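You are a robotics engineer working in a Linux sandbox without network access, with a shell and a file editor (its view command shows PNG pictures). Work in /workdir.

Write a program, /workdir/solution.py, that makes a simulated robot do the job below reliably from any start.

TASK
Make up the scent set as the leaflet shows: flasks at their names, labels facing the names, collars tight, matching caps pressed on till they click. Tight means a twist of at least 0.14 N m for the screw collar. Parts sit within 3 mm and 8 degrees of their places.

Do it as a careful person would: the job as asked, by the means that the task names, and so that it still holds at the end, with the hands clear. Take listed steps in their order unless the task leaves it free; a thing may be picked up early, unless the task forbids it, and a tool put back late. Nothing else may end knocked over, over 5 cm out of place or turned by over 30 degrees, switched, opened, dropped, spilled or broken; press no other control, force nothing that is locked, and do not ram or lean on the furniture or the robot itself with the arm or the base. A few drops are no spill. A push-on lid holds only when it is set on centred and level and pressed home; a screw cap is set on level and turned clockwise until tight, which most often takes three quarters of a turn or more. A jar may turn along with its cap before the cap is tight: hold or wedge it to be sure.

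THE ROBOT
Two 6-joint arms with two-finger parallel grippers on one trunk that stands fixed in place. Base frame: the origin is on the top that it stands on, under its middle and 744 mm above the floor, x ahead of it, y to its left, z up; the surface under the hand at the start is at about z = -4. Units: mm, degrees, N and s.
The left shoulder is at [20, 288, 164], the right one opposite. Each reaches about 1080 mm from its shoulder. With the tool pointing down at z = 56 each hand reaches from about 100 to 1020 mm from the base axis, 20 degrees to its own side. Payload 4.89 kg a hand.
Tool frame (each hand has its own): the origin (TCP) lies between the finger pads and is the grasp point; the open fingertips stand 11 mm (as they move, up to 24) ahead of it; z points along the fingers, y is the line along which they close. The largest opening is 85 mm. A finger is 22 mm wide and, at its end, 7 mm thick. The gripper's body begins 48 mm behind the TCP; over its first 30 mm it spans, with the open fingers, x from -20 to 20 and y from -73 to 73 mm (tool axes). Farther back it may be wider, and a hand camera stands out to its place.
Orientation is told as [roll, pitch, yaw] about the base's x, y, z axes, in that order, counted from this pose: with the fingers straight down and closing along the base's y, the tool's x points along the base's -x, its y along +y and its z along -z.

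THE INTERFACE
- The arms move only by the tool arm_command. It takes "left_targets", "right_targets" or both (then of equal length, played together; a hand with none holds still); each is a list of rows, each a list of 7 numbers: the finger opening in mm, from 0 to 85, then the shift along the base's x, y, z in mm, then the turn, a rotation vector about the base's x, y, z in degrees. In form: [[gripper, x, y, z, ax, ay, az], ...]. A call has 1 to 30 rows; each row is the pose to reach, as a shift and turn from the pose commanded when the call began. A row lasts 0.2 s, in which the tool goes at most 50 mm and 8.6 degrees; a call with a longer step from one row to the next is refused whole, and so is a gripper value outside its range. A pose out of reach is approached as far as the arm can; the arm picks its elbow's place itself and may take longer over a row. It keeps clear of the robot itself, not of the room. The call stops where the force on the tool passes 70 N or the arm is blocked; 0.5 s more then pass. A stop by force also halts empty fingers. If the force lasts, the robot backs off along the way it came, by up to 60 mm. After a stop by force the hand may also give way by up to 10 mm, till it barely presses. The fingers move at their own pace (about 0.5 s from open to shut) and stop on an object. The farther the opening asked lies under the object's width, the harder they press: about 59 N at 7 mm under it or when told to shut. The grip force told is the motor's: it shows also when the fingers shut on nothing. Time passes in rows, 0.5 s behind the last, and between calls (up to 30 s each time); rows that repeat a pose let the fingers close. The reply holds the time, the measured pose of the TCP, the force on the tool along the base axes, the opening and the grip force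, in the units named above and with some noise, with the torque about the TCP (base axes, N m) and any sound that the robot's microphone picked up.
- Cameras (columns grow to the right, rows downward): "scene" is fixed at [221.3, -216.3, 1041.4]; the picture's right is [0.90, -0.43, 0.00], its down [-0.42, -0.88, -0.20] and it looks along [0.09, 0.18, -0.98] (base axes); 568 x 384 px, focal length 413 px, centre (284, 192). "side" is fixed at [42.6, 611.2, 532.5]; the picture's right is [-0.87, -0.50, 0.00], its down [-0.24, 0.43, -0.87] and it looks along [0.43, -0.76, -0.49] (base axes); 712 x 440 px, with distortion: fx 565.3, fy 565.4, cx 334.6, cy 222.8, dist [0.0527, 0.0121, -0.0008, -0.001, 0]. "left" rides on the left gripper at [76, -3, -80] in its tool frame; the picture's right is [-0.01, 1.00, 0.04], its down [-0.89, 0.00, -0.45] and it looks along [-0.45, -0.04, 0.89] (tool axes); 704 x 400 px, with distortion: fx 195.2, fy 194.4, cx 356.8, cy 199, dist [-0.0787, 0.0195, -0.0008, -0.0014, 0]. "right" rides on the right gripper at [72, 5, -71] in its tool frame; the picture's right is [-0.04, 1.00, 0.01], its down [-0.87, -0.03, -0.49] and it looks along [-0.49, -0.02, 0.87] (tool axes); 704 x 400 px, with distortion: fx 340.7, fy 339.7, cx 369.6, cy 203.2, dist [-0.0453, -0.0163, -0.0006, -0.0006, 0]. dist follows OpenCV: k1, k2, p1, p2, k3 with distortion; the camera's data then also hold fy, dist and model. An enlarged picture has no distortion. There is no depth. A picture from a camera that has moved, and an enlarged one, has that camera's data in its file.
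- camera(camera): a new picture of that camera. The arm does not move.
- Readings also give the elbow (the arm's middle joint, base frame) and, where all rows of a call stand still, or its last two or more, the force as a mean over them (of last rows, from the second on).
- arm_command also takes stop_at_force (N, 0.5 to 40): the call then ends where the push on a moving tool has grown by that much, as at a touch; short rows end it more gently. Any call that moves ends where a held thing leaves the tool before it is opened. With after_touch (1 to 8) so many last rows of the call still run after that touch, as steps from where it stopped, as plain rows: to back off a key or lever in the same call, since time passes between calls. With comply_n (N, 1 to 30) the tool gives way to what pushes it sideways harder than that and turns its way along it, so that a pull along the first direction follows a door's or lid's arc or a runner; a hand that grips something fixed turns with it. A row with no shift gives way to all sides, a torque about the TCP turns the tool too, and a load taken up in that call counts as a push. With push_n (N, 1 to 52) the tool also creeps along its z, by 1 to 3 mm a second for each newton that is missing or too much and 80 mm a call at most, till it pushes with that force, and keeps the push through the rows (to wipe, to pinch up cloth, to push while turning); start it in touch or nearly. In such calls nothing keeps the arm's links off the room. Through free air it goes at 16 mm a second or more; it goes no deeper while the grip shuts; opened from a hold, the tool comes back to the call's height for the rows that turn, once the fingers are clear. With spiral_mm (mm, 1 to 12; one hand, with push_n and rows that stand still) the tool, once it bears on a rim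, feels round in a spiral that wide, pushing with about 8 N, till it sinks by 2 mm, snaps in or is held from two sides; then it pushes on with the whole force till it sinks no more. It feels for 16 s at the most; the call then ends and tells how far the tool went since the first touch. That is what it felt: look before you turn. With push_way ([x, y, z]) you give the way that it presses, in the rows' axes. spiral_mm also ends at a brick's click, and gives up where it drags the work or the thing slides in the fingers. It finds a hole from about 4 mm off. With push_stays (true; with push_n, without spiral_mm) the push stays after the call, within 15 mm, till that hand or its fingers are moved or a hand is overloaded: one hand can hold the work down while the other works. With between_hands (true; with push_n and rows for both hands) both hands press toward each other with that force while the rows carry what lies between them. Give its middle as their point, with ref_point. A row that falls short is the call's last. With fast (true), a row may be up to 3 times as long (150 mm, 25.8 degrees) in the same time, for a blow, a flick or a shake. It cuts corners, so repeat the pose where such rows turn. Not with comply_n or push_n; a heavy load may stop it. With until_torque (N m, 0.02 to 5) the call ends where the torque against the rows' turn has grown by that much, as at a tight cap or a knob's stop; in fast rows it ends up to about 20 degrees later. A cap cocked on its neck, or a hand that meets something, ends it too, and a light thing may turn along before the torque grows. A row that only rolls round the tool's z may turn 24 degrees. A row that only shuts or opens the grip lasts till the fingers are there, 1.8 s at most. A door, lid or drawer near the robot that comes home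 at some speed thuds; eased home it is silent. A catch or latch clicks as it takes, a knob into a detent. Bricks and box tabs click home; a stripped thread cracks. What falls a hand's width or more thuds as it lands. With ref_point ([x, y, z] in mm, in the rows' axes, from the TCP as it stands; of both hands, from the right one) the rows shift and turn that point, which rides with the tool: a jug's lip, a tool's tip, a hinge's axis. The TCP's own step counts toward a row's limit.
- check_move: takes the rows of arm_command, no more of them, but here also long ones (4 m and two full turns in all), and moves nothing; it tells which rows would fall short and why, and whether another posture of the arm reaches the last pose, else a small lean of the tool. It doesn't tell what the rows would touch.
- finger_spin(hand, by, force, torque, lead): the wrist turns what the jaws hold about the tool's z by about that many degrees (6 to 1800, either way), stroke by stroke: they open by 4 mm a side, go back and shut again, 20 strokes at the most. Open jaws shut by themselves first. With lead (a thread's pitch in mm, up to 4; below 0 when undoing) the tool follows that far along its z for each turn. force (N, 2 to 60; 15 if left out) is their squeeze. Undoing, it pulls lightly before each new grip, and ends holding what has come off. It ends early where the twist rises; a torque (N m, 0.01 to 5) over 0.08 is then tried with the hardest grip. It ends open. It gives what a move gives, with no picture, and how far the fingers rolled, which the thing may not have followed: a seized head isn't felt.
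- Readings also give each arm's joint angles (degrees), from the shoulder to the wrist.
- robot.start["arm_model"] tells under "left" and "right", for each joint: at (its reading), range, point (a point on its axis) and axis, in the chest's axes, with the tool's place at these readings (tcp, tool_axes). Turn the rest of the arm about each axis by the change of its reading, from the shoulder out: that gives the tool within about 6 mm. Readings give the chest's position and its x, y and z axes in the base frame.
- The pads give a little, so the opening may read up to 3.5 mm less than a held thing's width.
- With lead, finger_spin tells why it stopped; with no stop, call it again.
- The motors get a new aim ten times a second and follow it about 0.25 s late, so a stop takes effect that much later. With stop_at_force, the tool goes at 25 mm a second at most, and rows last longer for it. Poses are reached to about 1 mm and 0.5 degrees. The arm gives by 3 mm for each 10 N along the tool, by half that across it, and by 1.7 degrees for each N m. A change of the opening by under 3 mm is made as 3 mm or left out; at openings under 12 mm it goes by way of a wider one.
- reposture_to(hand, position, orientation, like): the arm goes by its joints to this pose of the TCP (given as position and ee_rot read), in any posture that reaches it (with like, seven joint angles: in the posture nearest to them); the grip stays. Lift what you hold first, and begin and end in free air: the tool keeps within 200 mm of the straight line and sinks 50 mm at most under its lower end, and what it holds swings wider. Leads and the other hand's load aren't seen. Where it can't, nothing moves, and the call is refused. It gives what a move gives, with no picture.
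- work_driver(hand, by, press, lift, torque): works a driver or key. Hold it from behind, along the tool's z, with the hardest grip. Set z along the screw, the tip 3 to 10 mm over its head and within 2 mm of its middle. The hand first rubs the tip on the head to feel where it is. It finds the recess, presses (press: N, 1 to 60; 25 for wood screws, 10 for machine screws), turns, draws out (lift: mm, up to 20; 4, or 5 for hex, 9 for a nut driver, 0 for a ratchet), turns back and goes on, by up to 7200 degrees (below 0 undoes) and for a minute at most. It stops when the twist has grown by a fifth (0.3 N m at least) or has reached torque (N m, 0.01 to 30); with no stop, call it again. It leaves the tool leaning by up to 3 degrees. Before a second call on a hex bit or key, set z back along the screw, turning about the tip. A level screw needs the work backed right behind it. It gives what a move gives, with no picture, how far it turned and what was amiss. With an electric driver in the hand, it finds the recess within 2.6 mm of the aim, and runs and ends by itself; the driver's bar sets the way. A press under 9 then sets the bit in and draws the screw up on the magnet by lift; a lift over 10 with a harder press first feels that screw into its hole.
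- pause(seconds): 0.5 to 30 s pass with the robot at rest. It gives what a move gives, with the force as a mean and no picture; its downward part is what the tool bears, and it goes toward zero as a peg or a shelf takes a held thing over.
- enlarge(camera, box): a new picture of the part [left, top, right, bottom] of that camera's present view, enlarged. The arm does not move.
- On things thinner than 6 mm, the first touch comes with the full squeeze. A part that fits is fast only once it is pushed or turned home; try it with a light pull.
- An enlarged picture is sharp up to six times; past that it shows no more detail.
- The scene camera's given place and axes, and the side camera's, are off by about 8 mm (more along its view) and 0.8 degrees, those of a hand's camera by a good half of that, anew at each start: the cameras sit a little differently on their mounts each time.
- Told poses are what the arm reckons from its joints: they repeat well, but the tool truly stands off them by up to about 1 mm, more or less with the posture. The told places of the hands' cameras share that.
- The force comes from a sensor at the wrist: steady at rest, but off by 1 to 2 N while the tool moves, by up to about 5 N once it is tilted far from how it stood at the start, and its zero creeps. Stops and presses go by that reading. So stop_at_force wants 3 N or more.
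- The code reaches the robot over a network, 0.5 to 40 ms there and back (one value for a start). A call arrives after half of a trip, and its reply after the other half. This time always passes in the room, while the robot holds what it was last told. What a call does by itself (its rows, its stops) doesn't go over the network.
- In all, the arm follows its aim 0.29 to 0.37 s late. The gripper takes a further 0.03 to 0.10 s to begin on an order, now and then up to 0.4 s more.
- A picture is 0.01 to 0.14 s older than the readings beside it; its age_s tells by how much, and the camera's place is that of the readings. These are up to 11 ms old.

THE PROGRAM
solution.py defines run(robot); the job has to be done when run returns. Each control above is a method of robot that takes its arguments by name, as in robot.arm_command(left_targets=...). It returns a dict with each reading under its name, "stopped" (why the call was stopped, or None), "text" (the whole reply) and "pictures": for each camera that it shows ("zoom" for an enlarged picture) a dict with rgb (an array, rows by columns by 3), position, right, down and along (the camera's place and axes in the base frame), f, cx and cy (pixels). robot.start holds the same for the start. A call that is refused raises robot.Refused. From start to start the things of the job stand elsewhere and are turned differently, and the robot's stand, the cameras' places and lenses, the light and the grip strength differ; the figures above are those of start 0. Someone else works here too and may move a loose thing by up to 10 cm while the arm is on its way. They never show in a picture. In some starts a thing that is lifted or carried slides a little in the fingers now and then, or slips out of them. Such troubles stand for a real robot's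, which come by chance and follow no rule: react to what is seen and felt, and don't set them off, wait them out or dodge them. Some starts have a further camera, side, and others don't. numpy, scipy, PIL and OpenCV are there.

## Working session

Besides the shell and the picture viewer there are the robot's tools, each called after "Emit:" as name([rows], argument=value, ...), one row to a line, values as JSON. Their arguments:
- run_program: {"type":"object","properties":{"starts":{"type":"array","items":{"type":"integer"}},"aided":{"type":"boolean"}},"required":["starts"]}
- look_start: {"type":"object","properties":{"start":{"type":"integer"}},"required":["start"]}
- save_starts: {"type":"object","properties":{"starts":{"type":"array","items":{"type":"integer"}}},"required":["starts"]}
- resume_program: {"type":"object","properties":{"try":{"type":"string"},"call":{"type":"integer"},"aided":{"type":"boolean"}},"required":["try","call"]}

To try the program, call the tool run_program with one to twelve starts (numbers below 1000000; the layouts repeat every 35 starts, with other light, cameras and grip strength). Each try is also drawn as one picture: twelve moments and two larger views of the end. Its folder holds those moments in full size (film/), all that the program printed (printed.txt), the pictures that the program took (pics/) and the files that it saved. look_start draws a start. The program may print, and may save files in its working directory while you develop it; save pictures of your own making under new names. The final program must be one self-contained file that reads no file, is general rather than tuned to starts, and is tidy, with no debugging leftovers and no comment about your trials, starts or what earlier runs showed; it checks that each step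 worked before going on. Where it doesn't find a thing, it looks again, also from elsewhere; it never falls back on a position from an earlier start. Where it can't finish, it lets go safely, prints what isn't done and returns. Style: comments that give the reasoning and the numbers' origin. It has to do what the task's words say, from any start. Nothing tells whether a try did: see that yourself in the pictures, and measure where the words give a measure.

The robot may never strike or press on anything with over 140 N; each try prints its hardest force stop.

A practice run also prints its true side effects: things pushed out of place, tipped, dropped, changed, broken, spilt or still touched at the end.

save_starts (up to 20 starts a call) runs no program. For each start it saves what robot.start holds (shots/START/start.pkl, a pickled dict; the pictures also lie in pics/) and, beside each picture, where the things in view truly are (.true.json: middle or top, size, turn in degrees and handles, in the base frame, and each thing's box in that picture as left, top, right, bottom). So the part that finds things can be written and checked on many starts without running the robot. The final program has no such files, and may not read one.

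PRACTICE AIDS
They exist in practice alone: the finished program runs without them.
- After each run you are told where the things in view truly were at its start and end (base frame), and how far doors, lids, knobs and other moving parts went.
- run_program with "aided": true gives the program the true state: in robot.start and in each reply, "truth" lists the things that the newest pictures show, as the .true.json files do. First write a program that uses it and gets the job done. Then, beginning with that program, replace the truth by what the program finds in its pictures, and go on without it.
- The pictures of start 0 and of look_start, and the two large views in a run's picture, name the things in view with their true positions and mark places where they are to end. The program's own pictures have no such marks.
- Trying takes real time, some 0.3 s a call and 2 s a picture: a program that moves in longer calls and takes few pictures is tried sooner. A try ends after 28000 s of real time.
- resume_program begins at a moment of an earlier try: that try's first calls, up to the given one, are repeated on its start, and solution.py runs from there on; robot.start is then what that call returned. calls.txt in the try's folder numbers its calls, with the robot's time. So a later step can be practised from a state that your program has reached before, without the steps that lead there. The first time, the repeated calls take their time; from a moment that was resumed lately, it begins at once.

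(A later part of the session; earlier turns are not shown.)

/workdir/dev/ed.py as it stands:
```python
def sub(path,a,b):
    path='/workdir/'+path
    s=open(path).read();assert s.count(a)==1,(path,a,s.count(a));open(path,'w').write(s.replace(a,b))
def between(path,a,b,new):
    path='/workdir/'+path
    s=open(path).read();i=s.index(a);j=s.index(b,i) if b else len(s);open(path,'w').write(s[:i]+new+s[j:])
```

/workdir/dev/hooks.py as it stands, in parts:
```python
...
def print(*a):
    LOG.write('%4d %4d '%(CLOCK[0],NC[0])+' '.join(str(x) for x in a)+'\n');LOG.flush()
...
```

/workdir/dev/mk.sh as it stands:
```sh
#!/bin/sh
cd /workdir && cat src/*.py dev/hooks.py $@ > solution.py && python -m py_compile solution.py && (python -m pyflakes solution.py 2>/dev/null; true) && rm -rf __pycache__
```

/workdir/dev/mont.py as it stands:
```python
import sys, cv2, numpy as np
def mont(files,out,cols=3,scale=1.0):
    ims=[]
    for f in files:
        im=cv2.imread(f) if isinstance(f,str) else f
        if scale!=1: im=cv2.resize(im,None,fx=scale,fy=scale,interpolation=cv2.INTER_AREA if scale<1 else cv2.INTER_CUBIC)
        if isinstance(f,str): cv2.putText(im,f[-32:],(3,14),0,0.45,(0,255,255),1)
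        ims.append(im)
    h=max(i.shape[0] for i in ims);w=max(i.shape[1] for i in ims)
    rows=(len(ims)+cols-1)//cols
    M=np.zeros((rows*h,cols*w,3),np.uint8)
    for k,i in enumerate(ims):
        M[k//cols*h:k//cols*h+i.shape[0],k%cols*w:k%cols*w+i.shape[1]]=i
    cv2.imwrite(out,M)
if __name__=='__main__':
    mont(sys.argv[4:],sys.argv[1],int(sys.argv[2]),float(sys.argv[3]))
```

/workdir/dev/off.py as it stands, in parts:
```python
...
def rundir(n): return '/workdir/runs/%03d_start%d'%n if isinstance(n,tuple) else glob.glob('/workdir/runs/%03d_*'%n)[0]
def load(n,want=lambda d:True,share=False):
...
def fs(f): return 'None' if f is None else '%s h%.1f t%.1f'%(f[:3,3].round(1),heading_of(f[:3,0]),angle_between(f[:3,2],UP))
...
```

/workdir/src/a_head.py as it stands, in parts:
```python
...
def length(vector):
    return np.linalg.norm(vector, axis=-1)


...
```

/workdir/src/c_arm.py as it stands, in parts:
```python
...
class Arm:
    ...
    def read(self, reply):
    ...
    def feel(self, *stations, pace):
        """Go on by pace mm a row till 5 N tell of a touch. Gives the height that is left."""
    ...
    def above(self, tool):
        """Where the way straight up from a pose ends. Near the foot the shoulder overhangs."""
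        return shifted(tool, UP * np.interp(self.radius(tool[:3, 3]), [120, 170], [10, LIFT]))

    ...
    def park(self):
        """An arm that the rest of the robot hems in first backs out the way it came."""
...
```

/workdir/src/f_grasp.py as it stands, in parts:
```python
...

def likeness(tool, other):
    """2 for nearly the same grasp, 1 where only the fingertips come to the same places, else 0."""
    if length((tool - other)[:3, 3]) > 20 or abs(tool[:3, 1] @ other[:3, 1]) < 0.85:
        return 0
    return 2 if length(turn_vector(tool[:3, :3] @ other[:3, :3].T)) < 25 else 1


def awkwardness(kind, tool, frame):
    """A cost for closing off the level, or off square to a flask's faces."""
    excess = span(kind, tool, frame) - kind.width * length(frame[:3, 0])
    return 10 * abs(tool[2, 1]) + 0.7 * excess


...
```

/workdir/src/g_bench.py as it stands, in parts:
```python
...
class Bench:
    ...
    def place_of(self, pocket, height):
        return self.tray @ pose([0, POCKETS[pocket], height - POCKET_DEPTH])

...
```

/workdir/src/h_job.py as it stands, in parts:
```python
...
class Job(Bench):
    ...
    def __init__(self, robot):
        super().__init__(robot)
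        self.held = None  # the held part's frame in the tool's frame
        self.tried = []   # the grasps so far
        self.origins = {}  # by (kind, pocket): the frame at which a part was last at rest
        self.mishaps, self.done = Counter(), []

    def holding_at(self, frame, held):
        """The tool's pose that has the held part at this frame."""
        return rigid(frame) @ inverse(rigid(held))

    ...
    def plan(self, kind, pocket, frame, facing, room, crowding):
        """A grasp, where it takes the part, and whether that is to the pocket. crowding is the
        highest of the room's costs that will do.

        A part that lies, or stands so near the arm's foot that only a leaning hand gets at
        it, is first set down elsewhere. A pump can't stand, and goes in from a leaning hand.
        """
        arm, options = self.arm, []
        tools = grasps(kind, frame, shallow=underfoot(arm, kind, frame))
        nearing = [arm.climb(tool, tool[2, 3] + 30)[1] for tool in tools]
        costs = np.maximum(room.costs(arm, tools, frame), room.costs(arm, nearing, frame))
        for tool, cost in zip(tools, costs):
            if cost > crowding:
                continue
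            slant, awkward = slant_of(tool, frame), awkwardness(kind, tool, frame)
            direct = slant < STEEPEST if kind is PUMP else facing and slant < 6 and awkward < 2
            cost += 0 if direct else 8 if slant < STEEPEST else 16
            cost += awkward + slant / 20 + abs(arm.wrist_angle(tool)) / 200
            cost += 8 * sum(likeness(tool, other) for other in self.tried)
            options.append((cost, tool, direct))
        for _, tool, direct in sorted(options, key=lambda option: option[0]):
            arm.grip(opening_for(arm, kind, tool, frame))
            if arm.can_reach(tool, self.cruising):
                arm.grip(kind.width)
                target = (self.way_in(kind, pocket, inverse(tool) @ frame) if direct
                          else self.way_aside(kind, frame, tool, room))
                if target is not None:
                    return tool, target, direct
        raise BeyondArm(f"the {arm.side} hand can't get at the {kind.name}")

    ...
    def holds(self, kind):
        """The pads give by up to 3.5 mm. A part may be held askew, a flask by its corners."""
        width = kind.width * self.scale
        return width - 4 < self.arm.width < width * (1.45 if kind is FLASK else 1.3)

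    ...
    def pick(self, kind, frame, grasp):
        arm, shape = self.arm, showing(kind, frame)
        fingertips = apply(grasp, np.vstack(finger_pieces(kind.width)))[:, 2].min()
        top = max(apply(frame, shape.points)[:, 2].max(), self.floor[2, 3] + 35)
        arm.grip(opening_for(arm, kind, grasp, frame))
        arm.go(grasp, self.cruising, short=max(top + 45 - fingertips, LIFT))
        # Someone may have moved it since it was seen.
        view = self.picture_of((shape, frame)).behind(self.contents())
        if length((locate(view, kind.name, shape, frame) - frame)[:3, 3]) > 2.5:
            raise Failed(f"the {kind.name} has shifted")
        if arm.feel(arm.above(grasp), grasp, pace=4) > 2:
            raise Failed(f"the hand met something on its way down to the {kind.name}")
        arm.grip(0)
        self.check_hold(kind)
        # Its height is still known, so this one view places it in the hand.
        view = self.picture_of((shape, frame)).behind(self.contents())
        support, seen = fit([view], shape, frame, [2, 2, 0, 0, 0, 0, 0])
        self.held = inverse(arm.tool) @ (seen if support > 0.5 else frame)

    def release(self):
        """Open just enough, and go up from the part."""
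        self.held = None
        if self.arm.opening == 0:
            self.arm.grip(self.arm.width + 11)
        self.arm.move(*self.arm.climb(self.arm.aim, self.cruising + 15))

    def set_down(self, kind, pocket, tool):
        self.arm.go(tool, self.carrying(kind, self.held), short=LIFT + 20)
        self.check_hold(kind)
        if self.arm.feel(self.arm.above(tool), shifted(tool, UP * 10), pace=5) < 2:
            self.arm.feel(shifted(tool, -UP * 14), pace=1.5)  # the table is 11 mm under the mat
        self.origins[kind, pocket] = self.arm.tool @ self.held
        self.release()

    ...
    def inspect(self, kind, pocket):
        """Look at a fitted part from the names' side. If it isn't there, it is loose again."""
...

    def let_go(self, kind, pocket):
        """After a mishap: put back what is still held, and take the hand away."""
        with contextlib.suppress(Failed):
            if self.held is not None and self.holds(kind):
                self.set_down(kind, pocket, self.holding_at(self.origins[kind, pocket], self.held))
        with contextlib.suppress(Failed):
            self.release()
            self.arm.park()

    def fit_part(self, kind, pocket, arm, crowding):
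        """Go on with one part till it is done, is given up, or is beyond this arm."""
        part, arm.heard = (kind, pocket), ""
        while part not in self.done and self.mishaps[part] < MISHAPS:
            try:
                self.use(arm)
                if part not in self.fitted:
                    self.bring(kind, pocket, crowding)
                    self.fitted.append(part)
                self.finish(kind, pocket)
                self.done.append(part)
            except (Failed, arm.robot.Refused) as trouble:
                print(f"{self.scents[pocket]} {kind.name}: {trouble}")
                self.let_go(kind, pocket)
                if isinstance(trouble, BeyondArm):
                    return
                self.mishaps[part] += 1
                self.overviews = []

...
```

```bash
cd /workdir && cat dev/c32.py; sed -n 1,400p src/b_view.py | sed -n 1,140p; cat dev/off.py dev/ed.py
```

```text
exec(open('/workdir/dev/off.py').read())
from multiprocessing import Pool
cv2.setNumThreads(1)
R=[r for r in pickle.load(open('/workdir/dev/plans.pkl','rb')) if r['err']<3]
def parts(a,tool,op):
    F=finger_pieces(op)
    def S(p,sp=8): return np.vstack([Shape(p,spacing=sp).samples[:,0],*p])
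    body=np.vstack([ring(np.interp(z,[-150,-80],[42,38]),z,12) for z in range(-80,-200,-18)])
    cam=apply(a.mount,S([box_corners([-24,24],[-24,24],[-28,3])],12))
    joint=np.vstack([ring(45,z,12) for z in(-45,0,45)])+apply(tool,[0,0,-242])
    return [apply(tool,S(F[:4])),apply(tool,S(F[4:])),apply(tool,body),apply(tool,cam),np.vstack([joint,joint+a.middle_axes(tool)[:,0]*100])]
def get(c):
    ns=c['ov']+[n+1 for n in c['ns']]
    W=load((c['run'],c['s']),lambda d:d['n'] in ns);k=KIND[c['kind']];floor=c['tray']@pose(-UP*25)
    return W,k,floor,Room(W,floor,k,c['frame'])
def one(c):
    W,k,floor,room=get(c);a=W[0].arm
    P=parts(a,c['tool'],opening_for(a,k,c['tool'],c['frame']))
    return [room.clearance(p).min() for p in P]+[min(p[:,2].min() for p in P[1:])-floor[2,3]]
if __name__=='__main__':
    with Pool(2) as p:O=p.map(one,R,4)
    for met in(True,False):
        print('MET',met)
        L=sorted([(min(o[:5]),i) for i,(c,o) in enumerate(zip(R,O)) if c['met']==met],reverse=met)
        for m,i in L[:45 if met else 28]:
            c=R[i];print('%d:%d:%d %s t%.0f l%.0f c%.0f'%(c['run'],c['s'],c['t'],c['kind'],c['tilt'],c['gl'],c['cost']),*np.round(O[i]).astype(int))
        print(np.percentile([m for m,_ in L],[10,25,50,75]),len(L))
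# ---------------------------------------------------------------- shapes

def ring(radius, z, corners=32):
    angles = np.arange(corners) * 2 * np.pi / corners
    return np.column_stack([radius * np.cos(angles), radius * np.sin(angles), [z] * corners])


def rectangle(x, y, z):
    return np.array([(x[0], y[0], z), (x[1], y[0], z), (x[1], y[1], z), (x[0], y[1], z)], float)


def lathed(*profile):
    """The points of a convex solid of revolution, from (radius, z) pairs."""
    return np.vstack([ring(radius, z) for radius, z in profile])


def hidden_by(faces, points, eye):
    """Which points a convex solid, given by its faces' equations, hides from the eye."""
    start = points @ faces[:, :3].T + faces[:, 3]
    rate = (eye - points) @ faces[:, :3].T + 1e-9
    crossing = -start / rate
    enter = np.where(rate < 0, crossing, 0).max(1)
    leave = np.where(rate > 0, crossing, 1).min(1)
    return np.maximum(enter, 0) < leave


class Shape:
    """Convex pieces, and flat loops (anticlockwise from outside) that are drawn on them."""

    def __init__(self, pieces, loops=(), spacing=1.5):
        self.pieces, self.loops, self.points = pieces, loops, np.vstack(pieces)
        self.faces, edges = [], []
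        for piece in self.pieces:
            hull = ConvexHull(piece)
            self.faces.append(np.unique(hull.equations.round(4), axis=0))
            normals = hull.equations[:, :3]
            for face, corner in np.ndindex(hull.neighbors.shape):
                other = hull.neighbors[face, corner]
                if face < other and normals[face] @ normals[other] < 0.999:
                    ends = piece[np.delete(hull.simplices[face], corner)]
                    edges.append((*ends, normals[face], normals[other]))
        for loop in loops:
            normal = unit(np.cross(loop[1] - loop[0], loop[2] - loop[1]))
            edges += [(a, b, normal, normal) for a, b in zip(loop, np.roll(loop, -1, axis=0))]
        samples = []
        for a, b, left, right in edges:
            count = max(round(length(b - a) / spacing), 1)
            samples += [(a + (b - a) * (i + 0.5) / count, unit(b - a), left, right)
                        for i in range(count)]
        self.samples = np.array(samples)

    def hides(self, points, eye, margin=0.0):
        return np.any([hidden_by(faces - [0, 0, 0, margin], points, eye)
                       for faces in self.faces], axis=0)

    def outline(self, eye):
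        """Points and tangents of the silhouette, creases and loops that the eye sees."""
        points, tangents, left, right = self.samples.transpose(1, 0, 2)
        sight = unit(eye - points)
        facing = [(normal * sight).sum(1) for normal in (left, right)]
        bend = (left * right).sum(1)
        drawn = ((bend < 0.5) | (bend > 0.999)) & (np.minimum(*facing) > 0.15)
        keep = np.flatnonzero((facing[0] * facing[1] < 0) | drawn)
        keep = keep[~self.hides(points[keep], eye, margin=-0.1)]
        return points[keep], tangents[keep]


def lowest(shape, frame):
    return apply(frame, shape.points)[:, 2].min()


def tip_ahead(opening):
    """How far the fingertips stand ahead of the TCP: they swing out from 11 to 24 mm."""
    return np.interp(opening, [0, 27, 40, 60, 85], [24.3, 23.0, 21.6, 18.2, 11.0])


def finger_pieces(opening):
    """Pads, finger backs and knuckles of both fingers, in the tool's frame."""
    inner, tip = opening / 2, tip_ahead(opening)
    pad = box_corners([-11, 11], [inner, inner + 7], [tip - 38, tip])
    back = np.vstack([box_corners([-9, 9], [inner, inner + 8], [tip - 2]),
                      box_corners([-9, 9], [inner, inner + 15], [tip - 36])])
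    knuckle = np.vstack([box_corners([-14, 14], [inner, inner + 31], [tip - 56, tip - 40]),
                         box_corners([-11, 11], [62 + inner / 7], np.array([-70, -56]) - inner / 2),
                         box_corners([-20, 20], [0, 38 + inner * 0.6], [-75, -50])])
    return [piece * [1, side, 1] for piece in (pad, back, knuckle) for side in (1, -1)]


# ---------------------------------------------------------------- pictures

def camera_pose(picture):
    axes = np.column_stack([picture["right"], picture["down"], picture["along"]])
    return pose(picture["position"], Rotation.from_matrix(axes).as_matrix())


class View:
    """An undistorted picture from a hand's camera."""

    def __init__(self, picture, arm):
        self.arm, self.told = arm, camera_pose(picture)
        fingers = Shape(finger_pieces(arm.width), spacing=100)
        self.blockers = [(fingers, self.told @ inverse(arm.mount))]
        self.f, self.centre = picture["f"], np.array([picture["cx"], picture["cy"]]) - 0.5
        self.rgb = cv2.GaussianBlur(picture["rgb"].astype(np.float32), (0, 0), 0.8)
        self.size = np.array(self.rgb.shape[1::-1])

    def behind(self, things):
        """The same view, minding that these (shape, frame) pairs hide what is behind them."""
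        view = copy.copy(self)
        view.blockers = self.blockers + things
        return view

    @cached_property
    def hsv(self):
        return cv2.split(cv2.cvtColor(self.rgb / self.arm.white, cv2.COLOR_RGB2HSV))

    @property
    def camera(self):
        return self.told @ self.arm.camera_error

    @property
    def eye(self):
        return self.camera[:3, 3]

    def project(self, points):
        seen = apply(inverse(self.camera), points)
        return seen[..., :2] / np.maximum(seen[..., 2:], 1) * self.f + self.centre

    def pixels_per_mm(self, points):
        return self.f / np.maximum((points - self.eye) @ self.camera[:3, 2], 1)

    def at_height(self, pixel, z):
        ray = self.camera[:3, :3] @ [*((pixel - self.centre) / self.f), 1]
        return self.eye + ray * (z - self.eye[2]) / ray[2]

    def sees(self, points):
        pixels = self.project(points)
        seen = ((pixels > 3) & (pixels < self.size - 4)).all(1)
        for shape, frame in self.blockers:
            back = inverse(frame)
"""offline loader: exec the source, rebuild views from a run"""
import glob,pickle,sys,os,types,numpy as np,cv2
sys.path.insert(0,'/workdir/dev')
from mont import mont
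from tr import truth
for f in sorted(glob.glob('/workdir/src/*.py')): exec(compile(open(f).read(),f,'exec'),globals())
np.set_printoptions(suppress=True,precision=2,linewidth=200)
def rundir(n): return '/workdir/runs/%03d_start%d'%n if isinstance(n,tuple) else glob.glob('/workdir/runs/%03d_*'%n)[0]
def load(n,want=lambda d:True,share=False):
    D=rundir(n);Z=sorted(glob.glob(D+'/pics/*_zoom.png'),key=lambda f:int(os.path.basename(f).split('_')[0]));out=[];arms={}
    for i,f in enumerate(sorted(glob.glob(D+'/v???.pkl'))):
        d=pickle.load(open(f,'rb'));d['n']=i
        if not want(d):continue
        d['pic']['rgb']=cv2.imread(f[:-3]+'png' if os.path.exists(f[:-3]+'png') else Z[i])[...,::-1]
        a=Arm.__new__(Arm);a.table_saturation=.3;a.__dict__.update(d['arm']);a.white=np.float32(a.white);a.mirror=1 if a.side=='left' else -1;a.foot=np.array([60,420.*a.mirror,0])
        v=View(d['pic'],a);v.tag=d['tag'];v.truth=d['truth'];v.n=i;v.raw=d['pic']['rgb'];v.d=d
        if share:v.arm=arms.setdefault(a.side,a)
        out.append(v)
    return out
def draw(v,shape=None,frame=None,crop=None,txt='',im=None):
    im=(v.raw[...,::-1] if im is None else im).copy()
    if shape is not None:
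        p,_=shape.outline(apply(inverse(frame),v.eye));P=apply(frame,p);u=v.project(P[v.sees(P)]) if len(P) else np.zeros((0,2))
        if crop:
            a=v.project(apply(frame,shape.points));c=(a.min(0)+a.max(0))/2;k=crop/(np.ptp(a,axis=0).max()*1.25)
            im=cv2.warpAffine(im,np.array([[k,0,crop/2-c[0]*k],[0,k,crop/2-c[1]*k]]),(crop,crop),flags=cv2.INTER_CUBIC);u=(u-c)*k+crop/2
        for x in u:cv2.circle(im,tuple((x*16).round().astype(int).tolist()),10,(255,255,0),-1,cv2.LINE_AA,4)
    im=im[::-1,::-1].copy();cv2.putText(im,str(txt),(2,12),0,.42,(0,255,255),1)
    return im
def fs(f): return 'None' if f is None else '%s h%.1f t%.1f'%(f[:3,3].round(1),heading_of(f[:3,0]),angle_between(f[:3,2],UP))
NAMES={'rose flask':(FLASK,'rose'),'violet flask':(FLASK,'violet'),'lime flask':(FLASK,'lime'),'amber flask':(FLASK,'amber'),'spray pump':(PUMP,'pale'),'screw collar':(COLLAR,'gold'),'pink flask cap':(CAP,'rose'),'purple flask cap':(CAP,'violet'),'green flask cap':(CAP,'lime'),'orange flask cap':(CAP,'amber')}
def set_table(V):
    for side in('left','right'):
        W=[v for v in V if v.arm.side==side and v.tag=='wide']
        t=np.median(np.concatenate([v.hsv[1][tinted(v,'table')>.5] for v in W]))
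        for v in V:
            if v.arm.side==side:v.arm.table_saturation=float(t)
KIND={k.name:k for k in STEPS}
def place(d,p,h=0): return d['tray']@pose([0,POCKETS[p],h-POCKET_DEPTH])
def cont(d,but=None): return [(KIND[k].shape,place(d,p,KIND[k].seat)) for k,p in d['fitted'] if (k,p)!=but]
def multi(v,things,crop=380,txt=''):
    im=v.raw[...,::-1].copy()
    a=np.vstack([v.project(apply(f,s.points)) for s,f in things]);c=(a.min(0)+a.max(0))/2;k=crop/(np.ptp(a,axis=0).max()*1.15)
    im=cv2.warpAffine(im,np.array([[k,0,crop/2-c[0]*k],[0,k,crop/2-c[1]*k]]),(crop,crop),flags=cv2.INTER_CUBIC)
    for i,(s,f) in enumerate(things):
        w=v.behind([t for j,t in enumerate(things) if j!=i]+[(TRAY,v.d['tray'])])
        p,_=s.outline(apply(inverse(f),v.eye));P=apply(f,p);u=(v.project(P[w.sees(P)])-c)*k+crop/2
        for x in u:cv2.circle(im,tuple((x*16).round().astype(int).tolist()),12,[(255,255,0),(0,255,0),(0,0,255),(255,0,255)][i%4],-1,cv2.LINE_AA,4)
    im=im[::-1,::-1].copy();cv2.putText(im,'%d %s'%(v.n,txt),(2,12),0,.42,(0,255,255),1);return im

def sub(path,a,b):
    path='/workdir/'+path
    s=open(path).read();assert s.count(a)==1,(path,a,s.count(a));open(path,'w').write(s.replace(a,b))
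def between(path,a,b,new):
    path='/workdir/'+path
    s=open(path).read();i=s.index(a);j=s.index(b,i) if b else len(s);open(path,'w').write(s[:i]+new+s[j:])
```

```bash
cd /workdir && cat dev/c31.py; cat dev/sum.sh; for s in 106 108 109 115 118 124 129; do echo "== $s"; grep -E "^ *[0-9]+ +[0-9]+ (rose|violet|lime|amber|Not done|Stopped|VERDICT)" runs/029_start$s/log.txt | cut -c1-130 | awk '{$2="";print}' | head -24; done
```

```text
"""collect planned grasps with their outcome"""
exec(open('/workdir/dev/off.py').read())
import re,time
from multiprocessing import Pool
cv2.setNumThreads(1)
def cases(runs):
    for f in sorted(sum([glob.glob('/workdir/runs/%03d_*/log.txt'%r) for r in runs],[])):
        run,s=map(int,re.search(r'(\d+)_start(\d+)',f).groups())
        tags=[pickle.load(open(g,'rb'))['tags'] for g in sorted(glob.glob(os.path.dirname(f)+'/v???.pkl'))]
        P=None
        for l in open(f):
            if (m:=re.search(r'identify (\w+) (\w+) (\[.*?\]) \[(.*?)\] (\S+) \[(.*?)\] h(\S+) t(\S+)',l)) and float(m[5])>=KIND[m[1]].sure-.005: I=m
            if m:=re.search(r'plan \[(.*?)\] y(\S+) l(\S+) cost (\S+)',l): P=m;t=int(l[:4])
            if P and ('pick w' in l or 'met something' in l or "don't hold" in l):
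                ns=eval(I[3]);ov=[i for i in range(ns[0]) if tags[i][0]=='survey']
                last=[ov[-1]]
                while last[0]-1 in ov:last.insert(0,last[0]-1)
                yield dict(run=run,s=s,t=t,kind=I[1],tint=I[2],ns=ns,point=np.array(I[4].split(),float),pos=np.array(I[6].split(),float),h=float(I[7]),tilt=float(I[8]),ov=last,gp=np.array(P[1].split(),float),gy=float(P[2]),gl=float(P[3]),cost=float(P[4]),met='met something' in l);P=None
def one(c):
    W=load((c['run'],c['s']),lambda d:d['n'] in c['ns']);d=W[0].d;floor=d['tray']@pose(-UP*25);k=KIND[c['kind']]
    if c['tilt']<1.5: f=pose(c['pos'],turn(UP*c['h'])*length(floor[:3,0]))
    else: f=straightened(k,identify([v.behind(cont(d)) for v in W],k,c['tint'],c['point'],floor)[1])
    G=grasps(k,f,underfoot(W[0].arm,k,f))
    e=[length(g[:3,3]-c['gp'])+abs(wrap(yaw_and_lean(g)[0]-c['gy']))+abs(length(yaw_and_lean(g)[1])-c['gl']) for g in G]
    return dict(c,frame=f,tool=G[np.argmin(e)],err=min(e),tray=d['tray'],fitted=d['fitted'])
if __name__=='__main__':
    C=list(cases((25,28,29)));rng=np.random.default_rng(0)
    C=[c for c in C if c['met'] or c['tilt']>5 or rng.random()<(.45 if c['cost']>1 else .1)];print(len(C),sum(c['met'] for c in C))
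    with Pool(2) as p:R=p.map(one,C,4)
    pickle.dump(R,open('/workdir/dev/plans.pkl','wb'));print(np.percentile([r['err'] for r in R],[50,90,100]))
#!/bin/sh
# summary of a run's logs
for d in /workdir/runs/$1_*; do echo "== $(basename $d) $(grep -c '===== .* True' $d/log.txt) parts $(grep -o 'real [0-9]*' $d/log.txt | tail -1)"; grep -E "^ *[0-9]+ +[0-9]+ [A-Za-z]|Error|left the|spiral|thud|crack|MISS" $d/log.txt | grep -v "Not done" | cut -c1-${2:-170} | head -${3:-14}; done
== 106
143  violet flask: DEV DROP at [292.8 38.7 110.3]
407  amber flask: DEV DROP at [333.6 -16.3 185.3]
630  amber flask: the left arm finds no flask
852  amber flask: the left arm finds no flask
1177  amber pump: DEV DROP at [344.8 11.8 215.6]
1339  amber pump: the left arm finds no pump
1517  amber pump: the left arm finds no pump
1678  amber pump: the right arm finds no pump
1844  amber pump: the left arm finds no pump
1991  amber pump: the right arm finds no pump
2349  lime collar: DEV DROP at [297.4 -61.5 160.4]
2661  rose cap: DEV DROP at [ 338.7 -150.0 163.7]
2703  rose cap: the right hand can't get at the cap
2749  violet cap: DEV DROP at [ 403.8 -113.6 163.4]
2985  rose cap: the hand met something on its way down to the cap
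3042  rose cap: the hand met something on its way down to the cap
3092  rose cap: the hand met something on its way down to the cap
3144  rose cap: the hand met something on its way down to the cap
3197  rose cap: the hand met something on its way down to the cap
3252  rose cap: the hand met something on its way down to the cap
3264  Not done: the amber pump
3264  Not done: the amber collar
3264  Not done: the rose cap
3264  Not done: the amber cap
== 108
215  lime flask: DEV DROP at [293.4 -90.0 192.4]
374  lime flask: the left arm finds no flask
419  amber flask: DEV DROP at [270.9 -78.9 192.5]
682  lime flask: the left arm finds no flask
1004  violet pump: DEV DROP at [387.3 120.2 224.3]
1286  amber pump: the left arm finds no pump
1426  amber pump: the left arm finds no pump
1569  amber pump: the right arm finds no pump
1715  amber pump: the left arm finds no pump
1866  amber pump: the right arm finds no pump
1916  rose collar: the fingers, 0 mm apart, don't hold the collar
2014  rose collar: DEV DROP at [287.2 6.5 172.7]
2612  rose cap: DEV DROP at [ 434.1 -285.0 168.8]
2706  violet cap: DEV DROP at [ 307.8 -290.1 171.7]
2869  Not done: the amber pump
2869  Not done: the amber collar
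2869  Not done: the amber cap
2869  VERDICT [('spray pump', 3, [3.0, 67.0, 1.0], 0), ('screw collar', 3, [3.0, 67.0, 0.0], 0), ('orange flask cap', 3, [134.
== 109
103  rose flask: DEV DROP at [332.9 237.7 182.9]
163  rose flask: the hand met something on its way down to the flask
208  rose flask: the hand met something on its way down to the flask
252  rose flask: the hand met something on its way down to the flask
296  rose flask: the hand met something on its way down to the flask
340  rose flask: the hand met something on its way down to the flask
383  rose flask: the hand met something on its way down to the flask
536  amber flask: DEV DROP at [ 284.1 -188.2 108.2]
750  amber flask: the left arm finds no flask
965  amber flask: the left arm finds no flask
1343  lime pump: DEV DROP at [346.8 19.7 211.0]
1721  lime collar: DEV DROP at [ 282.1 -122.8 158.4]
2179  lime cap: DEV DROP at [ 282.0 -122.3 161.7]
2246  lime cap: the hand met something on its way down to the cap
2314  lime cap: the hand met something on its way down to the cap
2400  lime cap: the hand met something on its way down to the cap
2477  lime cap: the hand met something on its way down to the cap
2564  lime cap: the hand met something on its way down to the cap
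2642  lime cap: the hand met something on its way down to the cap
2695  amber cap: DEV DROP at [ 334.1 -241.1 161.1]
2769  Not done: the rose flask
2769  Not done: the rose pump
2769  Not done: the rose collar
2769  Not done: the rose cap
== 115
154  violet flask: DEV DROP at [281.2 86.8 147.8]
251  lime flask: DEV DROP at [ 310.5 -127.9 136.2]
333  lime flask: the left arm fell short of its aim
423  lime flask: the hand met something on its way down to the flask
487  lime flask: the hand met something on its way down to the flask
592  lime flask: the hand met something on its way down to the flask
971  amber pump: DEV DROP at [453.1 79.0 218.0]
1129  amber pump: the left arm finds no pump
1289  amber pump: the left arm finds no pump
1443  amber pump: the right arm finds no pump
1623  amber pump: the left arm finds no pump
1782  amber pump: the right arm finds no pump
2097  lime collar: DEV DROP at [ 358.0 -275.1 123.6]
2357  violet cap: DEV DROP at [308.9 -64.8 165.1]
2423  violet cap: the hand met something on its way down to the cap
2471  violet cap: the hand met something on its way down to the cap
2517  violet cap: the hand met something on its way down to the cap
2547  violet cap: the right hand can't get at the cap
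2587  lime cap: DEV DROP at [ 456.8 -476.1 107.4]
2713  Not done: the amber pump
2713  Not done: the amber collar
2713  Not done: the amber cap
2713  VERDICT [('spray pump', 3, [-2.0, 62.0, 0.0], 0), ('screw collar', 3, [-2.0, 62.0, -0.0], 0), ('orange flask cap', 3, [5
== 118
118  rose flask: DEV DROP at [320.4 204.5 183.7]
215  rose flask: the left hand can't get at the flask
414  amber flask: DEV DROP at [ 306.4 -101.3 109.6]
625  amber flask: the left arm finds no flask
669  rose flask: the left hand can't get at the flask
908  amber flask: the left arm finds no flask
1061  rose flask: the right hand can't get at the flask
1280  amber flask: the right arm finds no flask
1328  rose flask: the left hand can't get at the flask
1559  amber flask: the left arm finds no flask
1725  rose flask: the right arm fell short of its aim
1902  rose flask: the right arm finds no flask
2116  amber flask: the right arm finds no flask
2209  lime pump: DEV DROP at [376.5 150.2 212.4]
2715  Not done: the rose flask
2715  Not done: the amber flask
2715  Not done: the rose pump
2715  Not done: the amber pump
2715  Not done: the rose collar
2715  Not done: the amber collar
2715  Not done: the rose cap
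2715  Not done: the amber cap
2715  VERDICT [('rose flask', 0, [-242.0, 201.0, -37.0], 90), ('spray pump', 0, [4.0, -66.0, -0.0], 0), ('screw collar', 0, [4
== 124
106  rose flask: DEV DROP at [281.4 316.8 192.0]
247  lime flask: DEV DROP at [323.8 116.2 192.0]
305  lime flask: the hand met something on its way down to the flask
351  lime flask: the hand met something on its way down to the flask
397  lime flask: the hand met something on its way down to the flask
442  lime flask: the hand met something on its way down to the flask
490  lime flask: the hand met something on its way down to the flask
535  lime flask: the hand met something on its way down to the flask
792  amber pump: DEV DROP at [417.7 221.5 223.7]
1430  violet cap: DEV DROP at [ 322.1 -265.8 168.7]
1474  violet cap: the fingers, 0 mm apart, don't hold the cap
1602  Not done: the lime flask
1602  Not done: the lime pump
1602  Not done: the lime collar
1602  Not done: the lime cap
1602  VERDICT [('lime flask', 2, [98.0, 270.0, -27.0], 90), ('spray pump', 2, [2.0, -67.0, 0.0], 0), ('screw collar', 2, [2.0,
== 129
113  rose flask: DEV DROP at [311.0 2.9 189.9]
363  amber flask: DEV DROP at [274.3 41.5 189.2]
523  rose pump: DEV DROP at [407.7 57.6 217.1]
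851  amber pump: the left arm finds no pump
1017  amber pump: the left arm finds no pump
1171  amber pump: the right arm finds no pump
1337  amber pump: the left arm finds no pump
1493  amber pump: the right arm finds no pump
1973  rose cap: DEV DROP at [316.3 -67.1 167.6]
2161  lime cap: DEV DROP at [ 371.1 -355.1 166.6]
2318  Not done: the amber pump
2318  Not done: the amber collar
2318  Not done: the amber cap
2318  VERDICT [('spray pump', 3, [4.0, 64.0, 0.0], 0), ('screw collar', 3, [4.0, 64.0, 0.0], 0), ('orange flask cap', 3, [144.
```

```bash
cd /workdir && cat dev/met.py; python dev/met.py 29 106:2985 109:163 109:2246 115:423 115:2423 124:305
```

```text
"""met.py run start:clock ... : the look before the grasp, with the planned hand drawn in the last wide view"""
exec(open('/workdir/dev/off.py').read())
import re
run=int(sys.argv[1]);ims=[]
for a in sys.argv[2:]:
    s,t=map(int,a.split(':'))
    for l in open(rundir((run,s))+'/log.txt'):
        if not l[:4].strip().isdigit():continue
        if int(l[:4])>t:break
        if m:=re.search(r'identify (\w+) (\w+) (\[.*?\]) \[(.*?)\] (.*)',l): I=m
        if m:=re.search(r'plan \[(.*?)\] (y\S+ l\S+ cost \S+ span \S+)',l): P=m
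        if m:=re.search(r'> .*? (\[.*?\]) F (\[.*?\])',l): T=m
    print(a,I[1],I[3],I[5],'| plan',P[1],P[2],'| touch',T[1],T[2])
    ns=eval(I[3])
    for v in load((run,s),lambda d:d['n'] in ns[:2]):
        c=v.project(np.array(P[1].split(),float)-UP*15);k=300/(170*v.pixels_per_mm(np.array(P[1].split(),float)))
        im=cv2.warpAffine(v.raw[...,::-1],np.array([[-k,0,150+c[0]*k],[0,-k,130+c[1]*k]]),(300,260),flags=cv2.INTER_AREA)
        cv2.putText(im,'%s v%d'%(a,v.n),(2,12),0,.42,(0,255,255),1);ims.append(im)
mont(ims,'dev/m1.png',6)
106:2985 cap [769, 771] 0.79 [333.2 -89.1  16.5] h-0.0 t90.4 | plan  333.1 -121.0   27.5 y-90 l57 cost 11.2 span 26 | touch [333.3, -121.2, 74.6] [0.1, 0.9, -3.5]
109:163 flask [38, 40] 0.76 [450.2 270.2  13.9] h-110.4 t95.1 | plan 403.0 280.5  24.7 y-23 l36 cost 7.3 span 44 | touch [403.0, 280.1, 34.0] [0.6, 1.4, 3.3]
109:2246 cap [491, 493] 0.72 [ 326.5 -164.3   29.6] h0.4 t179.3 | plan  332.3 -166.2   35.2 y162 l30 cost 5.7 span 26 | touch [333.0, -166.2, 44.8] [1.8, 4.1, 1.1]
115:423 flask [98, 100] 0.74 [ 318.9 -231.6   47.5] h13.8 t120.6 | plan  326.5 -263.7   41.4 y-76 l15 cost 1.6 span 31 | touch [326.8, -264.0, 46.7] [-0.1, -0.3, 2.3]
115:2423 cap [635, 637] 0.86 [317.3 -93.7  31.9] h1.8 t0.3 | plan 317.3 -93.7  61.5 y74 l0 cost 6.5 span 25 | touch [317.8, -93.4, 92.6] [-0.3, 0.3, 0.4]
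124:305 flask [69, 71] 0.74 [363.2 212.5  26.2] h122.5 t92.0 | plan 392.6 230.9  32.2 y-149 l57 cost 3.5 span 33 | touch [390.9, 229.6, 84.2] [-2.7, -0.7, 0.3]
```

View /workdir/dev/m1.png

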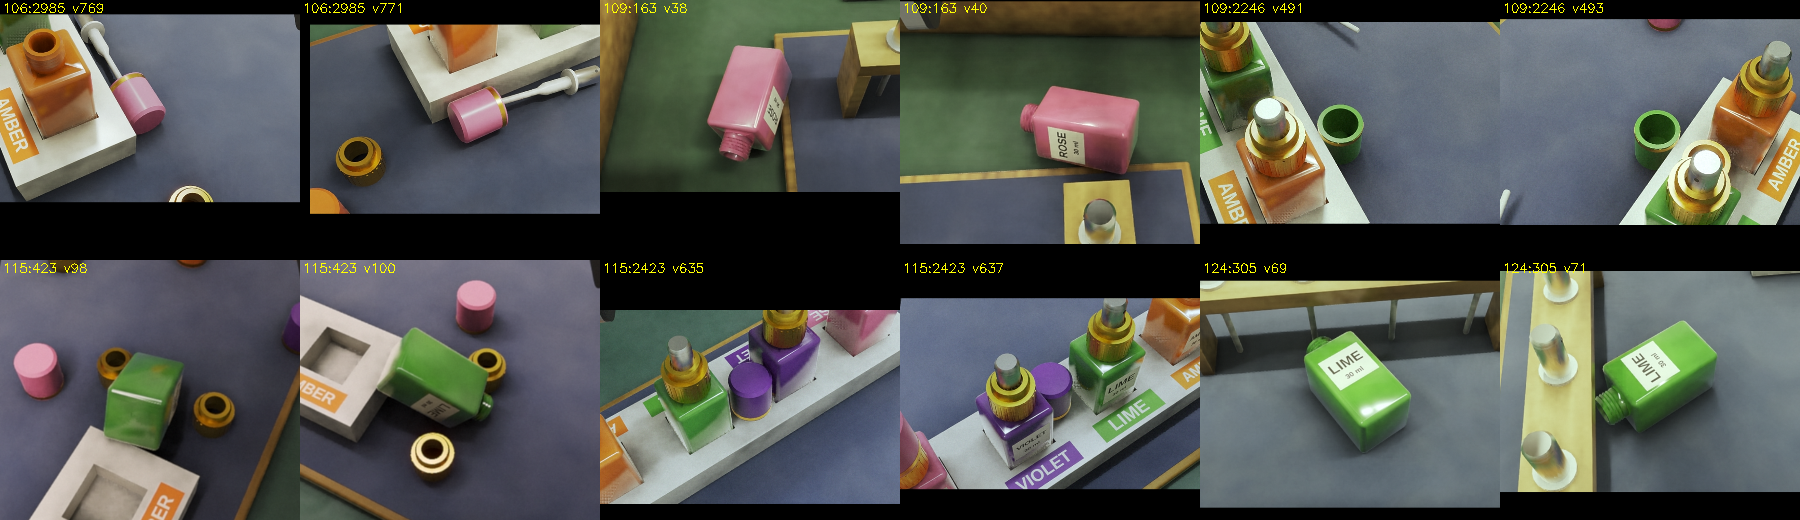

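```bash
cd /workdir && for a in "124 270 540" "109 130 390" "109 2200 2650" "106 2950 3260"; do set -- $a; echo "== $1"; awk -v a=$2 -v b=$3 '$1>=a && $1<=b' runs/029_start$1/log.txt | grep -E "plan|touch" | sed -E "s/\{'stop_at_force': 5\}//; s/\{'stopped.*//; s/-> .*//" | cut -c1-110 | awk '{$2="";print}'; done
```

```text
== 124
296  plan [392.6 230.9 32.2] y-149 l57 cost 3.5 span 33
305  > [390.9, 229.6, 84.2] F [-2.7, -0.7, 0.3] w 47.1
342  plan [396.0 233.0 35.6] y32 l30 cost 8.1 span 33
351  > [394.7, 232.2, 88.7] F [-2.9, -1.0, 1.8] w 47.1
389  plan [395.9 233.0 35.7] y-148 l30 cost 8.0 span 33
397  > [394.8, 232.5, 89.0] F [-0.4, 0.3, 1.1] w 47.1
433  plan [392.7 231.2 32.3] y-149 l57 cost 2.9 span 33
442  > [391.5, 229.7, 84.6] F [-1.7, -0.2, 0.0] w 47.1
481  plan [395.2 233.3 36.2] y32 l30 cost 7.7 span 33
490  > [394.5, 232.2, 88.1] F [-0.1, 1.5, 0.9] w 47.1
528  plan [395.1 233.1 36.2] y-148 l30 cost 7.6 span 33
535  > [394.3, 232.5, 88.2] F [-1.4, -0.5, 1.3] w 47.1
== 109
151  plan [403.0 280.5 24.7] y-23 l36 cost 7.3 span 44
163  > [403.0, 280.1, 34.0] F [0.6, 1.4, 3.3] w 58.1
196  plan [412.8 278.8 22.8] y-17 l19 cost 7.5 span 44
208  > [413.0, 278.3, 30.7] F [1.1, 1.0, 1.8] w 58.1
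241  plan [412.5 278.2 23.5] y-17 l20 cost 7.2 span 44
252  > [412.6, 278.0, 31.0] F [1.0, 0.1, 0.8] w 58.5
285  plan [412.7 278.6 23.1] y-17 l20 cost 7.2 span 44
296  > [412.9, 278.0, 30.8] F [1.1, 1.0, 1.3] w 58.1
328  plan [412.3 278.2 23.8] y-17 l20 cost 7.1 span 44
340  > [412.6, 278.1, 31.2] F [1.0, 0.8, 1.8] w 58.1
372  plan [412.4 278.3 23.9] y-17 l20 cost 7.5 span 44
383  > [412.7, 278.4, 31.0] F [1.4, 1.2, 1.3] w 58.5
== 109
2232  plan [ 332.3 -166.2 35.2] y162 l30 cost 5.7 span 26
2246  > [333.0, -166.2, 44.8] F [1.8, 4.1, 1.1] w 40.1
2303  plan [ 335.0 -170.1 31.2] y-36 l57 cost 8.8 span 26
2314  > [335.5, -170.1, 46.6] F [1.4, 7.6, 1.9] w 40.1
2384  plan [ 334.8 -166.7 33.4] y162 l44 cost 5.5 span 26
2400  > [334.9, -166.4, 43.0] F [1.7, 5.6, 0.9] w 40.1
2466  plan [ 335.2 -170.1 31.0] y-36 l57 cost 8.9 span 26
2477  > [335.2, -169.8, 47.0] F [2.1, 7.8, 2.2] w 40.1
2548  plan [ 335.0 -166.8 33.6] y162 l44 cost 5.1 span 26
2564  > [335.4, -166.2, 42.6] F [1.8, 5.7, 1.0] w 40.1
2631  plan [ 335.1 -170.4 31.5] y-36 l57 cost 8.7 span 26
2642  > [335.5, -169.8, 46.8] F [1.4, 7.7, 2.8] w 40.5
== 106
2969  plan [ 333.1 -121.0 27.5] y-90 l57 cost 11.2 span 26
2985  > [333.3, -121.2, 74.6] F [0.1, 0.9, -3.5] w 40.1
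3025  plan [ 332.9 -120.9 27.4] y-90 l57 cost 11.4 span 26
3042  > [333.0, -121.0, 74.6] F [0.4, 0.7, -3.0] w 40.1
3084  plan [ 339.4 -100.0 36.3] y93 l23 cost 14.0 span 26
3092  > [340.0, -99.9, 74.7] F [-0.1, 0.0, -0.5] w 40.5
3127  plan [ 332.7 -120.8 27.0] y-90 l57 cost 11.8 span 26
3144  > [332.4, -120.7, 74.6] F [0.6, -0.3, -2.9] w 40.5
3183  plan [ 339.3 -100.0 36.0] y-87 l23 cost 13.9 span 26
3197  > [339.5, -99.8, 75.2] F [-0.2, 0.6, -0.1] w 40.5
3235  plan [ 332.9 -121.0 27.1] y-90 l57 cost 11.8 span 26
3252  > [332.6, -121.2, 74.4] F [0.4, 0.2, -2.9] w 40.5
```

```bash
cd /workdir && cp -r src /tmp/src_029 && cat > /tmp/e.py <<'EOF'
exec(open('/workdir/dev/ed.py').read())
between('src/f_grasp.py','def likeness','def awkwardness','''def likeness(tool, other):
    """1 where two grasps have the fingertips at the same places, 2 where they also lean alike,
    3 where the camera is on the same side as well."""
    _, closing, leaning = (tool[:3, :3] * other[:3, :3]).sum(0)
    if length((tool - other)[:3, 3]) > 20 or abs(closing) < 0.85:
        return 0
    return 1 if leaning < 0.9 else 2 if closing < 0 else 3


''')
sub('src/h_job.py','''        for tool, cost in zip(tools, costs):
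            if cost > crowding:
''','''        for tool, cost in zip(tools, costs):
            cost += 5 * sum(likeness(tool, other) for other in self.blocked)
            if cost > crowding:
''')
sub('src/h_job.py','''            cost += 8 * sum(likeness(tool, other) for other in self.tried)
''','''            cost += 5 * sum(likeness(tool, other) for other in self.tried)
''')
sub('src/h_job.py','''        self.tried = []   # the grasps so far
''','''        self.tried, self.blocked = [], []  # the grasps so far, and those that met something
''')
sub('src/h_job.py','''        if arm.feel(arm.above(grasp), grasp, pace=4) > 2:
            raise''','''        # A fingertip may land on a rim beside the part. That will do once it is past the middle.
        if arm.feel(arm.above(grasp), grasp, pace=4) > kind.width / 3:
            self.blocked.append(grasp)
            raise''')
between('src/h_job.py','    def let_go','    def fit_part','''    def let_go(self, kind, pocket):
        """After a mishap: put back what is still held, and take the hand away. A part that was
        lost over its place may have fallen home, and inspect() will tell."""
        part = kind, pocket
        if self.held is not None and part not in self.fitted:
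            if self.holds(kind):
                with contextlib.suppress(Failed):
                    self.set_down(kind, pocket, self.holding_at(self.origins[part], self.held))
            elif length((self.arm.tool @ self.held - self.place_of(pocket, 0))[:2, 3]) < 30:
                self.fitted.append(part)
        with contextlib.suppress(Failed):
            self.release()
            self.arm.park()

''')
EOF
python /tmp/e.py; cat dev/tr.py; for s in 106 108 115 129; do python - <<EOF
exec(open('/workdir/dev/off.py').read())
import re
s=$s
L=open(rundir((29,s))+'/log.txt').read().split('\n')
i=[k for k,l in enumerate(L) if 'finds no pump' in l][0]
ids=[l for l in L[:i] if 'identify pump' in l][-12:]
n=eval(re.search(r'pale (\[.*?\])',ids[-1])[1])[0]
seen={}
for v in range(n-60,n):
    d=pickle.load(open(rundir((29,s))+'/v%03d.pkl'%v,'rb'))
    T=d['truth'];T=T['things'] if isinstance(T,dict) else T
    for t in T:
        if t['name']=='spray pump' and t['tilt']>3: seen[tuple(t['centre'])]=(t['tilt'],t['yaw'])
print(s,n,seen,'tray',fs(d['tray']))
for l in ids: print('   ',re.search(r'pale (.*)',l)[1][:75])
EOF
done
```

```text
import json,glob,pickle,numpy as np
def truth(s):
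    T={}
    for f in glob.glob(f'/workdir/shots/{s}/pics/*.true.json'):
        for t in json.load(open(f))['things']:
            T[(t['name'],tuple(t.get('centre',t.get('top',[]))))]=t
    return sorted(T.values(),key=lambda t:t['name'])
if __name__=='__main__':
  for s in range(35):
    d=pickle.load(open(f'shots/{s}/start.pkl','rb'))
    T=truth(s)
    print('==',s,len(T),d['left_position'],d['left_ee_rot'],d['right_position'],d['right_ee_rot'],{c:(p['rgb'].shape[:2],p['f']) for c,p in d['pictures'].items()})
    for t in T:
        if t['tilt']>1: print('   TILT',t)
106 354 {(334.0, -50.0, 14.0): (97, -5.0)} tray [292.    5.7  28.5] h-1.2 t0.0
    [303, 305] [441.8 153.1  66.7] 0.22 [432.8 152.0   5.8] h-1.2 t4.5
    [307, 309] [410.4 462.4  66.7] 0.32 [409.4 460.0   3.4] h-1.2 t2.0
    [311, 313] [446.2 295.0  66.7] 0.24 [458.4 337.2  65.9] h-9.5 t86.4
    [315, 317] [477.5 268.3  66.7] 0.23 [477.5 270.7   9.7] h-1.2 t0.5
    [319, 321] [474.3 110.5  66.7] 0.33 [489.2 124.8  -5.6] h109.1 t22.3
    [330, 332] [448.8 244.4  66.7] 0.31 [458.1 326.3  65.6] h-4.0 t91.9
    [334, 336] [446.7 145.9  66.7] 0.25 [462.8 150.4  17.2] h90.4 t18.4
    [338, 340] [441.4 303.9  66.7] 0.30 [438.4 291.3  11.7] h-159.9 t16.4
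    [342, 344] [433.6 415.7  66.7] 0.14 [434.8 412.9   5.8] h-1.2 t2.5
    [346, 348] [423.8 497.0  66.7] 0.29 [426.6 498.5   9.5] h-1.3 t2.7
    [350, 352] [ 266.5 -215.4   66.7] 0.35 [ 265.4 -207.2    5.1] h-1.2 t5.3
    [354, 356] [431.2 437.5  66.7] 0.28 [433.0 440.6   4.8] h-1.3 t2.6
108 325 {(405.0, 75.0, 45.0): (140, 178.0)} tray [283.1 -94.   35.3] h-2.3 t0.0
    [274, 276] [443.6  56.2  75.3] 0.26 [442.8  61.1  11.9] h-135.3 t20.1
    [278, 280] [445.5 104.7  75.3] 0.19 [450.2 110.4   9.5] h-2.4 t5.0
    [282, 284] [392.6  73.4  17.0] 0.33 [448.7 105.5  34.7] h-59.3 t91.8
    [286, 288] [449.3 203.4  75.3] 0.22 [442.4 197.2   6.3] h-2.3 t4.1
    [290, 292] [447.2 147.2  75.3] 0.22 [451.9 141.0  11.1] h-2.1 t6.2
    [301, 303] [401.8  74.6  45.4] 0.29 [458.9  63.7  36.2] h-99.9 t93.8
    [305, 307] [447.3  34.8  75.3] 0.21 [459.1  39.0  10.1] h-2.5 t10.5
    [309, 311] [443.8 214.3  75.3] 0.23 [440.3 225.3  10.5] h-2.0 t9.8
    [313, 315] [451.9 150.2  75.3] 0.19 [463.4 148.4  11.1] h-2.1 t10.5
    [317, 319] [442.7 187.0  75.3] 0.24 [440.9 189.8  12.1] h-2.3 t1.3
    [321, 323] [512.0 325.6  75.3] 0.28 [509.9 327.2  13.9] h-2.3 t3.4
    [325, 327] [448.6 104.7  75.3] 0.19 [463.4 100.7   9.0] h-2.1 t11.1
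115 269 {(482.0, 114.0, 18.0): (97, -15.0)} tray [309.3 -96.7  31.2] h2.0 t0.0
    [218, 220] [448.4  54.6  68.6] 0.34 [460.3 112.6  68.1] h-2.4 t77.0
    [222, 224] [445.5  97.2  68.6] 0.27 [503.4  66.6   2.9] h-133.7 t40.7
    [226, 228] [477.5 317.2  68.6] 0.31 [478.1 317.3  13.1] h2.0 t2.0
    [230, 232] [486.7 296.2  68.6] 0.35 [477.7 311.1  12.5] h2.3 t14.4
    [234, 236] [496.0 276.6  68.6] 0.30 [496.6 283.4  10.3] h2.0 t5.3
    [245, 247] [449.6 144.2  68.6] 0.23 [454.0 144.6  10.0] h2.0 t1.0
    [249, 251] [451.1 100.1  68.6] 0.22 [497.8  56.7  23.3] h-157.5 t77.1
    [253, 255] [439.4 192.1  68.6] 0.24 [439.2 192.2  11.1] h2.0 t1.9
    [257, 259] [451.6  47.6  68.6] 0.34 [459.5 111.6  69.5] h-0.8 t79.4
    [261, 263] [484.1 296.0  68.6] 0.36 [472.2 304.5  11.8] h2.6 t11.5
    [265, 267] [474.9 112.3  68.6] 0.24 [495.5 139.3  -6.0] h-19.9 t46.2
    [269, 271] [488.8  38.9  68.6] 0.24 [493.9  31.4   9.2] h2.2 t8.0
129 234 {(352.0, 36.0, 48.0): (179, -40.0)} tray [304.6 -92.8  32.6] h-3.8 t0.0
    [183, 185] [459.8  45.9  70.7] 0.29 [480.8  -6.9  77.8] h171.0 t93.8
    [187, 189] [461.2  89.3  70.7] 0.21 [454.8  89.3  11.3] h-3.8 t3.0
    [191, 193] [460.8 148.7  70.7] 0.21 [455.8 150.9   8.8] h-3.7 t6.3
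    [195, 197] [465.6 200.5  70.7] 0.29 [467.5 201.6  12.8] h-3.9 t4.7
    [199, 201] [540.2 343.3  70.7] 0.28 [540.4 352.9  12.0] h-3.8 t4.1
    [210, 212] [520.8 357.9  70.7] 0.29 [515.1 352.5  15.1] h-3.9 t5.1
    [214, 216] [463.5  38.6  70.7] 0.35 [480.7 -17.1  79.7] h174.4 t93.7
    [218, 220] [465.6  92.1  70.7] 0.26 [496.3  93.4  41.8] h-73.8 t21.8
    [222, 224] [469.9 135.3  70.7] 0.21 [475.8 131.9  16.3] h-3.7 t6.5
    [226, 228] [519.4  30.6  70.7] 0.30 [539.8  73.0  -3.0] h-0.9 t83.2
    [230, 232] [501.4  41.9  70.7] 0.28 [507.3  47.5  12.4] h-4.0 t6.4
    [234, 236] [467.3   9.4  70.7] 0.32 [549.8  50.8  78.1] h-58.1 t89.0
```

```bash
cd /workdir && ls runs/028_start101 | grep -v "^v[0-9]" ; ls runs/028_start101/film | head -20; df -h /workdir | tail -1; du -sh runs; dev/mk.sh; awk 'length>100' src/*.py
```

```text
calls.txt
film
film.png
log.txt
pics
printed.txt
solution.py
00_0s.png
01_47s.png
02_104s.png
03_175s.png
04_281s.png
05_444s.png
06_624s.png
07_813s.png
08_1004s.png
09_1312s.png
10_1695s.png
11_1935s.png
/dev/vda        252G  9.4G   72G  12% /
7.4G	runs
```

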